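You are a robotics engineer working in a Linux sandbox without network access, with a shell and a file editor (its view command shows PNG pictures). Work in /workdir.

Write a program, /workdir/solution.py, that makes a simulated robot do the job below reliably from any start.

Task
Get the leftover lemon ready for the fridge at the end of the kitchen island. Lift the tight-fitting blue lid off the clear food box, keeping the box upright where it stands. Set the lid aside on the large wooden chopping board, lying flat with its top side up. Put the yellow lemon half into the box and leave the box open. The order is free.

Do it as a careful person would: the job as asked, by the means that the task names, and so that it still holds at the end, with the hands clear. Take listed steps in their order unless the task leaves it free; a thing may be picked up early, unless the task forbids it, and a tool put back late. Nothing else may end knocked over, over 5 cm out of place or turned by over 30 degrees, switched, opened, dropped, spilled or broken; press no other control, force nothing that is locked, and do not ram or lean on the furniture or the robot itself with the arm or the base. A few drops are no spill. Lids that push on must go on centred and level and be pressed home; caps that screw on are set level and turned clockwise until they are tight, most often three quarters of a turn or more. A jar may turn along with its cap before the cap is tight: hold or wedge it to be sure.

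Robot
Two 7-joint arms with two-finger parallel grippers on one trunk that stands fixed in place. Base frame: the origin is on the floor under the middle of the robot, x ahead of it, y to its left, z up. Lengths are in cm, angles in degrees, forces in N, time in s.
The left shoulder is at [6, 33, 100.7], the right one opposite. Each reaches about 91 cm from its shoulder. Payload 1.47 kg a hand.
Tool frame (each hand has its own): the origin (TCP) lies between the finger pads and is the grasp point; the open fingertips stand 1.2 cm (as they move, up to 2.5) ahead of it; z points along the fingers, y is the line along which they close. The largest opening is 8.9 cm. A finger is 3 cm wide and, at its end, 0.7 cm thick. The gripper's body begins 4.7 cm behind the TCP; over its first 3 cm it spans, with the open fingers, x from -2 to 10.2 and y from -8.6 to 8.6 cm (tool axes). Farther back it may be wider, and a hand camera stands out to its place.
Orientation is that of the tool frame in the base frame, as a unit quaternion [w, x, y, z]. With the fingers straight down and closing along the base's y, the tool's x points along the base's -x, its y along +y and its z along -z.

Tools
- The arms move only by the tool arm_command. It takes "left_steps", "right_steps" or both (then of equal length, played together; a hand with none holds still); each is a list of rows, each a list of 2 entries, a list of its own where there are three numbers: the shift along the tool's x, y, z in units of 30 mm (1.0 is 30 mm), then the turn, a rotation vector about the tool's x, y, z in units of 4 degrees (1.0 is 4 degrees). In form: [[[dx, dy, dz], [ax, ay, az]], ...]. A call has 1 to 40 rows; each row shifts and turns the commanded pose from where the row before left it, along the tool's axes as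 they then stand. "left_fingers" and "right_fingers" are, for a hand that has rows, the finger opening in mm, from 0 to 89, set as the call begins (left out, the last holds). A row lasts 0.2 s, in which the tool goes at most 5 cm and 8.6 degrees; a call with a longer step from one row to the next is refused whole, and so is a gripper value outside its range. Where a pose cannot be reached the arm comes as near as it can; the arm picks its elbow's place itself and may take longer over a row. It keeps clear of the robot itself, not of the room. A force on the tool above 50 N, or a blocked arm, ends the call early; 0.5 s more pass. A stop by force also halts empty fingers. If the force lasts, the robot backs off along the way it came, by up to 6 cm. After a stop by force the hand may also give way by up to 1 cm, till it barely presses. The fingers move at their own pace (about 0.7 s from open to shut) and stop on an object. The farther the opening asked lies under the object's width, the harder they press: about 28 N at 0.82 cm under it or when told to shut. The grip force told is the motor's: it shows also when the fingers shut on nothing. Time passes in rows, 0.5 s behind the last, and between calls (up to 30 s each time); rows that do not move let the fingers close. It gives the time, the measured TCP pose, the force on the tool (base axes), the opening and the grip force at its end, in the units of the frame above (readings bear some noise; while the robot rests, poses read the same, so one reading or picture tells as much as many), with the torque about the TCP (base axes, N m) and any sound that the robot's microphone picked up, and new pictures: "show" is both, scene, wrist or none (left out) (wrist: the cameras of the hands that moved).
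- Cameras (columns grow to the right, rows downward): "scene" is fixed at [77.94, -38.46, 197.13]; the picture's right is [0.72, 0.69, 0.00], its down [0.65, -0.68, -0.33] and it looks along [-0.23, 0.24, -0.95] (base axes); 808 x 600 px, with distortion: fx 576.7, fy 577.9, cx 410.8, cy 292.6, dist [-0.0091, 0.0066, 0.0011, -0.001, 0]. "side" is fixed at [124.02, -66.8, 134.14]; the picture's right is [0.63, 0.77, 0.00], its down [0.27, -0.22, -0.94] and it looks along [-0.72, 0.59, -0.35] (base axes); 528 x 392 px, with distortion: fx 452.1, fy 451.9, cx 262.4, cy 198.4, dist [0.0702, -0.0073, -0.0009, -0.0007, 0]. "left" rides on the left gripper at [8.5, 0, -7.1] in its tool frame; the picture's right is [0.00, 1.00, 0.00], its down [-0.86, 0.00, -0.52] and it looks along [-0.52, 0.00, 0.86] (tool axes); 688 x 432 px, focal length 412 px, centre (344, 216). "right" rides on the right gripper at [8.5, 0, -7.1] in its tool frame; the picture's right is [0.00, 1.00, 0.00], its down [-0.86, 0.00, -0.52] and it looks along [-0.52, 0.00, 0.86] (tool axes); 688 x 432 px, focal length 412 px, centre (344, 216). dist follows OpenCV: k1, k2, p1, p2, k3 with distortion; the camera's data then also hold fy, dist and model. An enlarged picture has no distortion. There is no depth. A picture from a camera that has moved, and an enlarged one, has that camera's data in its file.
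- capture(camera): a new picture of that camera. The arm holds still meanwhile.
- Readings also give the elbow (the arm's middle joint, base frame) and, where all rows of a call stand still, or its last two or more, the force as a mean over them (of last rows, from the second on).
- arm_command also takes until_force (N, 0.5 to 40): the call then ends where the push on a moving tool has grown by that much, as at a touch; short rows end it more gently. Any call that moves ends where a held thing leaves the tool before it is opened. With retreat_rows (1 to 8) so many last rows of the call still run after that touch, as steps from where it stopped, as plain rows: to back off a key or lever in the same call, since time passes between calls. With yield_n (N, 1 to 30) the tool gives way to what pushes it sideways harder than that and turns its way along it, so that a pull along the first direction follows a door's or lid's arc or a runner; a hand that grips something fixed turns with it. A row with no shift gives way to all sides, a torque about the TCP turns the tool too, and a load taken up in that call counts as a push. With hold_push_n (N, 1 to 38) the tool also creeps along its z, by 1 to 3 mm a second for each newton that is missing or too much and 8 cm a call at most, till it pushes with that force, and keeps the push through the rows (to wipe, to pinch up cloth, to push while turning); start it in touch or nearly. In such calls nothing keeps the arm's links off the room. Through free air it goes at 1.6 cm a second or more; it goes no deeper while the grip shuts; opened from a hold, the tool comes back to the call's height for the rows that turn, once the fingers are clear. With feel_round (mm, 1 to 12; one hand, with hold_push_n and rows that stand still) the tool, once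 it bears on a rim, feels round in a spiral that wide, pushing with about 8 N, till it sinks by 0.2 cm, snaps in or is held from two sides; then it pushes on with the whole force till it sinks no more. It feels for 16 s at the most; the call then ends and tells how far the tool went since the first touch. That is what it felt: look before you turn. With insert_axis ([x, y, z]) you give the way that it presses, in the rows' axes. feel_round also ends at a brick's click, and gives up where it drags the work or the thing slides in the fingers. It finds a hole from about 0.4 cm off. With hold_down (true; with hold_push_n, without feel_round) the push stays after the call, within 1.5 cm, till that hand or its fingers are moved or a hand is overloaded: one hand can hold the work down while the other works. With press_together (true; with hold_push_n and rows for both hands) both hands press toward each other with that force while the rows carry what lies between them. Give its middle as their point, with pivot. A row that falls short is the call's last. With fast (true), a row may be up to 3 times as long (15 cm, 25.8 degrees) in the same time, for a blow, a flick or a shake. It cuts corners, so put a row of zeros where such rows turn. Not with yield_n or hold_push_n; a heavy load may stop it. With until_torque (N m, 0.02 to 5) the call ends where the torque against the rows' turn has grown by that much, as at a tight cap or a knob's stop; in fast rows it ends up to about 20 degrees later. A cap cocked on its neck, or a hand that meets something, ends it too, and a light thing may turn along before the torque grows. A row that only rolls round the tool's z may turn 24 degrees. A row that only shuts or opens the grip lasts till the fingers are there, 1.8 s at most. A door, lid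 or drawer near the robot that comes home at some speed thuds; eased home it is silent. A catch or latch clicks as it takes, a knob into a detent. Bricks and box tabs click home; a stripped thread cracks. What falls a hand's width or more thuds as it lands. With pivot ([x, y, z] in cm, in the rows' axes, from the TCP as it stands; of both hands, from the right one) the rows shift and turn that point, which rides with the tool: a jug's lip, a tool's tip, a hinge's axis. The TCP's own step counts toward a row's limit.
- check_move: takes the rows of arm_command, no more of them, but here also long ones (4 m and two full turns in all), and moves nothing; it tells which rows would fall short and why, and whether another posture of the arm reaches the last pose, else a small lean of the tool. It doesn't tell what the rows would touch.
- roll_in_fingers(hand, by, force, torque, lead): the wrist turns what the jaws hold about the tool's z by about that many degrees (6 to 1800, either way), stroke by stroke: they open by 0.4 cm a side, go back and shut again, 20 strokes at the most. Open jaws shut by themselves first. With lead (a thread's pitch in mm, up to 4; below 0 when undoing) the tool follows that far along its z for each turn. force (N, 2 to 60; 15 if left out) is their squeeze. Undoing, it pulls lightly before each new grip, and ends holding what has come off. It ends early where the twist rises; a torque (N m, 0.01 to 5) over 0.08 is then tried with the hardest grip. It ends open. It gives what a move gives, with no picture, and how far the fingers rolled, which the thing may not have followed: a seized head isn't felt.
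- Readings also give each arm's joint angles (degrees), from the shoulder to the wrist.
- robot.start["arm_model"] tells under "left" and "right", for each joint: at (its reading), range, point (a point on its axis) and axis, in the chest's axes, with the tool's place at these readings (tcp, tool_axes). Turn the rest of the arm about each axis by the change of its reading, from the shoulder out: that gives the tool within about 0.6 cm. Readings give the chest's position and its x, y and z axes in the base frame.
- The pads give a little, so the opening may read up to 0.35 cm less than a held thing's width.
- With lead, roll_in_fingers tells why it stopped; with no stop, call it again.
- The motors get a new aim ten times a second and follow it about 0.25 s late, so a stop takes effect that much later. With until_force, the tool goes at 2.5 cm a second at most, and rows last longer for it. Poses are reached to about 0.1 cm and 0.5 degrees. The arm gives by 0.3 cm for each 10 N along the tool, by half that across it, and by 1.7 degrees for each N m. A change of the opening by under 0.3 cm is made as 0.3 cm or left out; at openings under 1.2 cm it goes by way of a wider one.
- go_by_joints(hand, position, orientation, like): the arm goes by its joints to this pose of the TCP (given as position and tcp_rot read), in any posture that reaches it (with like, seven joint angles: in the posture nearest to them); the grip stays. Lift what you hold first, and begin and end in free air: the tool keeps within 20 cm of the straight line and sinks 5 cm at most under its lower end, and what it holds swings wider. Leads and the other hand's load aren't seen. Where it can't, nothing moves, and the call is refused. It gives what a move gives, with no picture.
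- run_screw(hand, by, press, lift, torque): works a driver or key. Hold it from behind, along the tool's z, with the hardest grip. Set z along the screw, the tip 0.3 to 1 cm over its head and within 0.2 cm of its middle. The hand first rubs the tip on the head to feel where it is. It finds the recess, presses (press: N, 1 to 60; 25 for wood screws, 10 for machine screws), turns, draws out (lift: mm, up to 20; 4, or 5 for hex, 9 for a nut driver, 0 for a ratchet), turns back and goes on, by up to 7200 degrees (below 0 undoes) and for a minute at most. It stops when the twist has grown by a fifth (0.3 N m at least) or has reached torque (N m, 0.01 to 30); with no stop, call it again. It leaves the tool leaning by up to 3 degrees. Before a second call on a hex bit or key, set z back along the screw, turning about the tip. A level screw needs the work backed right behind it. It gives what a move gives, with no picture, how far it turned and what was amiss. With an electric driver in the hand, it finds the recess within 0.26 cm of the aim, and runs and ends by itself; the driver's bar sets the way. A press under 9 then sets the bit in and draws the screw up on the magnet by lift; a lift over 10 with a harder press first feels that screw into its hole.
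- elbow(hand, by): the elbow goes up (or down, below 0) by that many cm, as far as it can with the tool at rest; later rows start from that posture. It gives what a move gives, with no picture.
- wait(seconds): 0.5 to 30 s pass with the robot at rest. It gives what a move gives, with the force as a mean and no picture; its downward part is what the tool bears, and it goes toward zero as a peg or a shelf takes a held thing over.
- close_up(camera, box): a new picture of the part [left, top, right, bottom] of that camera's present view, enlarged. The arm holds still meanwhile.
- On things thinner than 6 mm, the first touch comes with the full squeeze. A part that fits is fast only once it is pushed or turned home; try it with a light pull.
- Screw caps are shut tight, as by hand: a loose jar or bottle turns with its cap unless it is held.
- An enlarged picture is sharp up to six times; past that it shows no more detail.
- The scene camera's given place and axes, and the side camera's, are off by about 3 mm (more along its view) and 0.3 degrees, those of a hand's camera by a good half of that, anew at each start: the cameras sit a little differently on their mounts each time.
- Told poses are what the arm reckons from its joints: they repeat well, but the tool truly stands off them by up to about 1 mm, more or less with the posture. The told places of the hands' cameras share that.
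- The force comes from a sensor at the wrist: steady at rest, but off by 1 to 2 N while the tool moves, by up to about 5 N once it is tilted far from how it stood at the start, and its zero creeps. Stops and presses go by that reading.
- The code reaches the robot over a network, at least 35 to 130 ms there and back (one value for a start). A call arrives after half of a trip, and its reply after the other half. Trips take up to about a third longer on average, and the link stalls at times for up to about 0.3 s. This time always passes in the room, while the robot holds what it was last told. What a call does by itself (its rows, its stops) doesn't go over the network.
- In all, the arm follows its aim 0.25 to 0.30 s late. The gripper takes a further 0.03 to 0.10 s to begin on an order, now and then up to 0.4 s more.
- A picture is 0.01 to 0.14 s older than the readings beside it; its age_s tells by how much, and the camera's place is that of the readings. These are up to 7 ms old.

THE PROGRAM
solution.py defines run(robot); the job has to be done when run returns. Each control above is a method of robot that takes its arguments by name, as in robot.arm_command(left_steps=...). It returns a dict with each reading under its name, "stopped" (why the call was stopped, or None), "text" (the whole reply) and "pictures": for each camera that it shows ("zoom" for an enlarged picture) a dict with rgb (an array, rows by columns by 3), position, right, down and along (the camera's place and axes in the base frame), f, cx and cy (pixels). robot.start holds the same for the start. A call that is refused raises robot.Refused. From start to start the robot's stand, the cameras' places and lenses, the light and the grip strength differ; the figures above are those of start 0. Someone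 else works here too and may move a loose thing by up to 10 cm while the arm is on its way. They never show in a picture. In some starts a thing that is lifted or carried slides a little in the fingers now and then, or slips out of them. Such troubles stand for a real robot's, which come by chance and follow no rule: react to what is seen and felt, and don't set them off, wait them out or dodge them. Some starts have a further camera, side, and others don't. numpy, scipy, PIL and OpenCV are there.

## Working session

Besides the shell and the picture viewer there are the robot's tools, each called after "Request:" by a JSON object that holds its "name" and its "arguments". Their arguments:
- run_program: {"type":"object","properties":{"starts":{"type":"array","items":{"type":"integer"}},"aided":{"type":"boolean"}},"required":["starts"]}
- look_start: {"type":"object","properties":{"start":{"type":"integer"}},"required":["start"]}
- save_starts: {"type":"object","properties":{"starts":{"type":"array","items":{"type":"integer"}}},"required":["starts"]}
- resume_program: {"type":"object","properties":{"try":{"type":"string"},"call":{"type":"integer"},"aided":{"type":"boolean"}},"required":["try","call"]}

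Start 0 reads:
t: 0.0
left_position: [36.22, 14.91, 120.11]
left_tcp_rot: [0.0, 0.0, 1.0, 0.0]
left_force: [0.0, 0.0, 0.0]
left_moment: [0.0, 0.0, 0.0]
left_finger_gap: 8.88
left_grip_force: 0.1
left_joint angles: [48.9, -19.2, -13.2, 96.6, -4.4, 102.1, -144.4]
left_elbow: [3.8, 37.39, 130.1]
right_position: [34.58, -18.4, 120.25]
right_tcp_rot: [0.0, 0.0, 1.0, 0.001]
right_force: [0.0, 0.0, 0.0]
right_moment: [0.0, 0.0, 0.0]
right_finger_gap: 8.88
right_grip_force: 0.0
right_joint angles: [66.5, -28.0, -25.1, 100.5, -11.8, 104.7, -139.1]
right_elbow: [4.21, -42.6, 128.8]
chest position: [-0.01, -0.01, 100.71]
chest axes: [[1.0, -0.0003, 0.0], [0.0003, 1.0, 0.0], [0.0, 0.0, 1.0]]
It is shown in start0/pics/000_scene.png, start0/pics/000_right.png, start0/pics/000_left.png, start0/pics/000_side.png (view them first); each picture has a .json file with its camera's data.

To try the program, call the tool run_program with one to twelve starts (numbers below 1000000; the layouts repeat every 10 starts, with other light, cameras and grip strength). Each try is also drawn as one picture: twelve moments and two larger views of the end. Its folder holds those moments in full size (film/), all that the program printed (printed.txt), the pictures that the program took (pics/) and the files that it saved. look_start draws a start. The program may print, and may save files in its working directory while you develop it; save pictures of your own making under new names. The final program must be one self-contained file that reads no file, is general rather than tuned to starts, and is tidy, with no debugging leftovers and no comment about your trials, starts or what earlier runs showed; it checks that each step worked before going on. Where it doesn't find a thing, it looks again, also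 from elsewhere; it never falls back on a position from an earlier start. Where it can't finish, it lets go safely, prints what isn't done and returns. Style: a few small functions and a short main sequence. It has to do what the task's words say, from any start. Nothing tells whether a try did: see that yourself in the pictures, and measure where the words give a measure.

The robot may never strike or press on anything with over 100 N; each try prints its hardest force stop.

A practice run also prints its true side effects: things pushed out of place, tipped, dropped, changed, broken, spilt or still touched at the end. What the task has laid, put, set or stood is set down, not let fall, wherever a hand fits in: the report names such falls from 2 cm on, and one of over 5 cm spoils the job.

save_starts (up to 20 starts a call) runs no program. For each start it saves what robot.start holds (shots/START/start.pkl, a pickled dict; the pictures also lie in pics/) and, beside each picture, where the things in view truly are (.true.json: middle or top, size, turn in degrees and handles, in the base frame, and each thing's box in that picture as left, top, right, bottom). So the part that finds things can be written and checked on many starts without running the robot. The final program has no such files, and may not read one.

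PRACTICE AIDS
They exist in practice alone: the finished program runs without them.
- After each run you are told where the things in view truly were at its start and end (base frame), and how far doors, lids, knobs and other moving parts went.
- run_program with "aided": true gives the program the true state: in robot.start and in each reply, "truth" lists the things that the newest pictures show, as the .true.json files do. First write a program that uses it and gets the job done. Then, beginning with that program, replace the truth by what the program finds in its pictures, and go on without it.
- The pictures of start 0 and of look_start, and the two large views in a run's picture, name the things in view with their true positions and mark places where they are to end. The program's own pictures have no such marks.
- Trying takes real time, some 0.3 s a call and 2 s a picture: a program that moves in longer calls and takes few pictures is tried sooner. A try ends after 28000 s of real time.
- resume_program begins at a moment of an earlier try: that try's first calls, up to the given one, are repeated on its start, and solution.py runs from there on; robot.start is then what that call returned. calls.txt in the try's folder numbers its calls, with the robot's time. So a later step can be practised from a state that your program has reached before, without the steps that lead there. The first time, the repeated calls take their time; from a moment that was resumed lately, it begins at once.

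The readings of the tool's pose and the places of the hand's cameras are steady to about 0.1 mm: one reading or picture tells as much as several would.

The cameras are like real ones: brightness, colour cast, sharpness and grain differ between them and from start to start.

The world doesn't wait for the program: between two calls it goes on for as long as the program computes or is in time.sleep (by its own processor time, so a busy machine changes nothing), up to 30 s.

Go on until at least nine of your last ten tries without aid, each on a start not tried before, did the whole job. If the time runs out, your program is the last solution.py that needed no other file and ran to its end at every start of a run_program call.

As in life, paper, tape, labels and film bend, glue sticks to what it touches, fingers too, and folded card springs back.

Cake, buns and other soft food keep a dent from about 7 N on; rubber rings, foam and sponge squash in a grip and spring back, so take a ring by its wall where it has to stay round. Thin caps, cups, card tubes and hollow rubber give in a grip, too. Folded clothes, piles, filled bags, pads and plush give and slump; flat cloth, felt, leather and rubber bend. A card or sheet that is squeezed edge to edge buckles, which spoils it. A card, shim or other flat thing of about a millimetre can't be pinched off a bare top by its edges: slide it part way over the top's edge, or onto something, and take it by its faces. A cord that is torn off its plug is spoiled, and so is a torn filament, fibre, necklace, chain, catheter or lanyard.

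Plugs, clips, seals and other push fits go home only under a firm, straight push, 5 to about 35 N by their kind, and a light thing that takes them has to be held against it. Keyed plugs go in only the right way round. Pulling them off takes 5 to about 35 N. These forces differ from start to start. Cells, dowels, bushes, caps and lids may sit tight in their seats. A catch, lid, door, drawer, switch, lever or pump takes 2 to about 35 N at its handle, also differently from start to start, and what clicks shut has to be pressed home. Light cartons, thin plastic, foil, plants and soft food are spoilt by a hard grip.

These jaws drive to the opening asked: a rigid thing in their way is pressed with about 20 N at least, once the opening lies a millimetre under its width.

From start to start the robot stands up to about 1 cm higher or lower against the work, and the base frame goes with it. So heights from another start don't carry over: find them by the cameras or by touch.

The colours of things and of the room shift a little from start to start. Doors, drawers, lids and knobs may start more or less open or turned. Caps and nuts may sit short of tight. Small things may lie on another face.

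```bash
cd /workdir; ls -la . start0 start0/pics; cat start0/pics/*.json; nproc; python3 -c "import cv2, scipy, numpy; print(cv2.__version__, scipy.__version__, numpy.__version__)"
```

```text
.:
total 16
drwxr-xr-x  4 agent agent 4096 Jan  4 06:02 .
drwxr-xr-x 22 root  root  4096 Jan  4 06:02 ..
drwxr-xr-x  2 agent agent 4096 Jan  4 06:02 pics
drwxr-xr-x  3 agent agent 4096 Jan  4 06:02 start0

start0:
total 12
drwxr-xr-x 3 agent agent 4096 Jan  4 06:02 .
drwxr-xr-x 4 agent agent 4096 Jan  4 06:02 ..
drwxr-xr-x 2 agent agent 4096 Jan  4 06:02 pics

start0/pics:
total 1640
drwxr-xr-x 2 agent agent   4096 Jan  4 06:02 .
drwxr-xr-x 3 agent agent   4096 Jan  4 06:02 ..
-rw-r--r-- 1 agent agent    193 Jan  1  1970 000_left.json
-rw-r--r-- 1 agent agent 295896 Jan  1  1970 000_left.png
-rw-r--r-- 1 agent agent    194 Jan  1  1970 000_right.json
-rw-r--r-- 1 agent agent 375290 Jan  1  1970 000_right.png
-rw-r--r-- 1 agent agent    273 Jan  1  1970 000_scene.json
-rw-r--r-- 1 agent agent 705038 Jan  1  1970 000_scene.png
-rw-r--r-- 1 agent agent    275 Jan  1  1970 000_side.json
-rw-r--r-- 1 agent agent 267258 Jan  1  1970 000_side.png
{"position": [27.68, 14.93, 127.26], "right": [0.0011, 1.0, -0.0026], "down": [0.8554, 0.0004, 0.5179], "along": [0.5179, -0.0028, -0.8554], "f": 411.6, "cx": 344.0, "cy": 216.0, "age_s": 0.03}{"position": [26.13, -18.4, 127.31], "right": [0.0008, 1.0, 0.0004], "down": [0.8556, -0.0009, 0.5178], "along": [0.5177, -0.0001, -0.8556], "f": 411.6, "cx": 344.0, "cy": 216.0, "age_s": 0.034}{"position": [77.94, -38.46, 197.13], "right": [0.7235, 0.6903, 0.0], "down": [0.6525, -0.6839, -0.3264], "along": [-0.2253, 0.2362, -0.9452], "f": 576.7, "cx": 410.8, "cy": 292.6, "fy": 577.9, "dist": [-0.0091, 0.0066, 0.0011, -0.001, 0], "model": "radial", "age_s":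 0.03}{"position": [124.02, -66.8, 134.14], "right": [0.6338, 0.7735, 0.0], "down": [0.2744, -0.2248, -0.935], "along": [-0.7232, 0.5926, -0.3547], "f": 452.1, "cx": 262.4, "cy": 198.4, "fy": 451.9, "dist": [0.0702, -0.0073, -0.0009, -0.0007, 0], "model": "radial", "age_s": 0.051}2
4.12.0 1.16.1 2.3.5
```

View /workdir/start0/pics/000_scene.png

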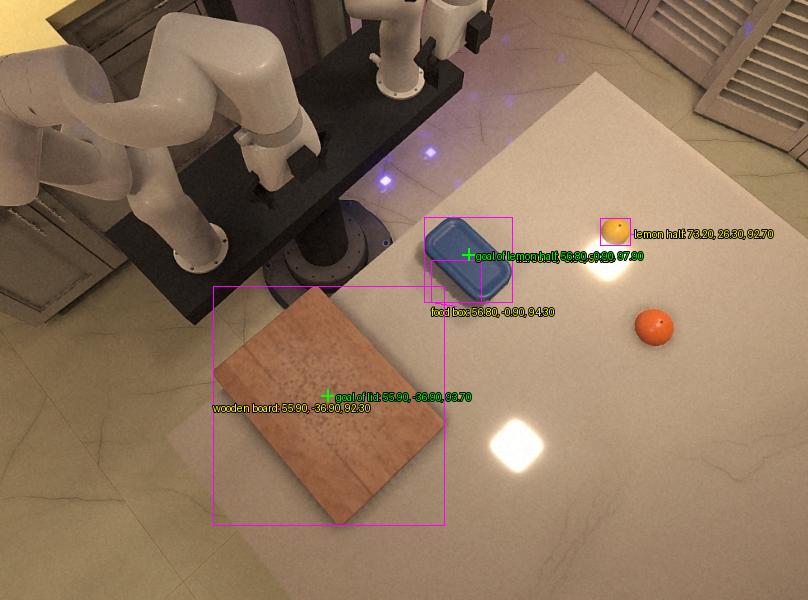

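View /workdir/start0/pics/000_right.png

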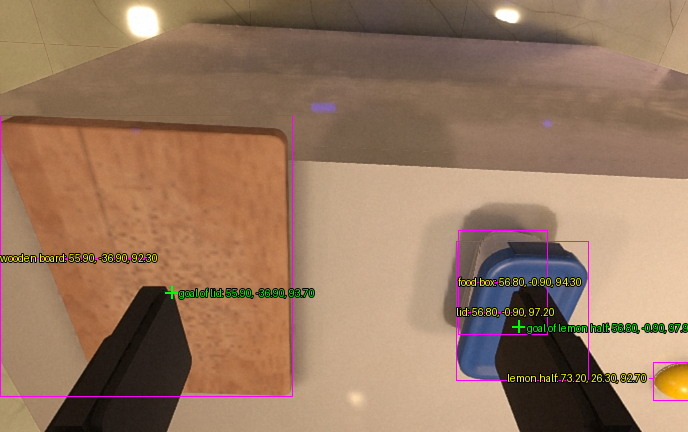

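View /workdir/start0/pics/000_left.png

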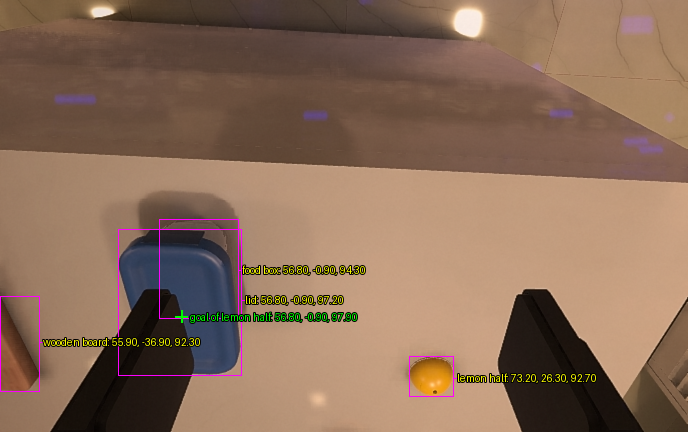

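View /workdir/start0/pics/000_side.png

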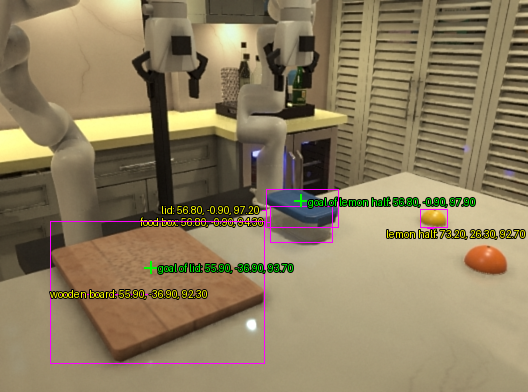

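Request:
{"name": "save_starts", "arguments": {"starts": [0,1,2,3,4,5,6,7,8,9,10,11,12,13,14,15,16,17,18,19]}}

```text
shots/0: start.pkl, pics/000_scene.true.json, pics/000_right.true.json, pics/000_left.true.json, pics/000_side.true.json
shots/1: start.pkl, pics/000_scene.true.json, pics/000_right.true.json, pics/000_left.true.json, pics/000_side.true.json
shots/2: start.pkl, pics/000_scene.true.json, pics/000_right.true.json, pics/000_left.true.json, pics/000_side.true.json
shots/3: start.pkl, pics/000_scene.true.json, pics/000_right.true.json, pics/000_left.true.json, pics/000_side.true.json
shots/4: start.pkl, pics/000_scene.true.json, pics/000_right.true.json, pics/000_left.true.json, pics/000_side.true.json
shots/5: start.pkl, pics/000_scene.true.json, pics/000_right.true.json, pics/000_left.true.json, pics/000_side.true.json
shots/6: start.pkl, pics/000_scene.true.json, pics/000_right.true.json, pics/000_left.true.json, pics/000_side.true.json
shots/7: start.pkl, pics/000_scene.true.json, pics/000_right.true.json, pics/000_left.true.json, pics/000_side.true.json
shots/8: start.pkl, pics/000_scene.true.json, pics/000_right.true.json, pics/000_left.true.json, pics/000_side.true.json
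shots/9: start.pkl, pics/000_scene.true.json, pics/000_right.true.json, pics/000_left.true.json, pics/000_side.true.json
shots/10: start.pkl, pics/000_scene.true.json, pics/000_right.true.json, pics/000_left.true.json, pics/000_side.true.json
shots/11: start.pkl, pics/000_scene.true.json, pics/000_right.true.json, pics/000_left.true.json, pics/000_side.true.json
shots/12: start.pkl, pics/000_scene.true.json, pics/000_right.true.json, pics/000_left.true.json, pics/000_side.true.json
shots/13: start.pkl, pics/000_scene.true.json, pics/000_right.true.json, pics/000_left.true.json, pics/000_side.true.json
shots/14: start.pkl, pics/000_scene.true.json, pics/000_right.true.json, pics/000_left.true.json, pics/000_side.true.json
shots/15: start.pkl, pics/000_scene.true.json, pics/000_right.true.json, pics/000_left.true.json, pics/000_side.true.json
shots/16: start.pkl, pics/000_scene.true.json, pics/000_right.true.json, pics/000_left.true.json, pics/000_side.true.json
shots/17: start.pkl, pics/000_scene.true.json, pics/000_right.true.json, pics/000_left.true.json, pics/000_side.true.json
shots/18: start.pkl, pics/000_scene.true.json, pics/000_right.true.json, pics/000_left.true.json, pics/000_side.true.json
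shots/19: start.pkl, pics/000_scene.true.json, pics/000_right.true.json, pics/000_left.true.json, pics/000_side.true.json
```

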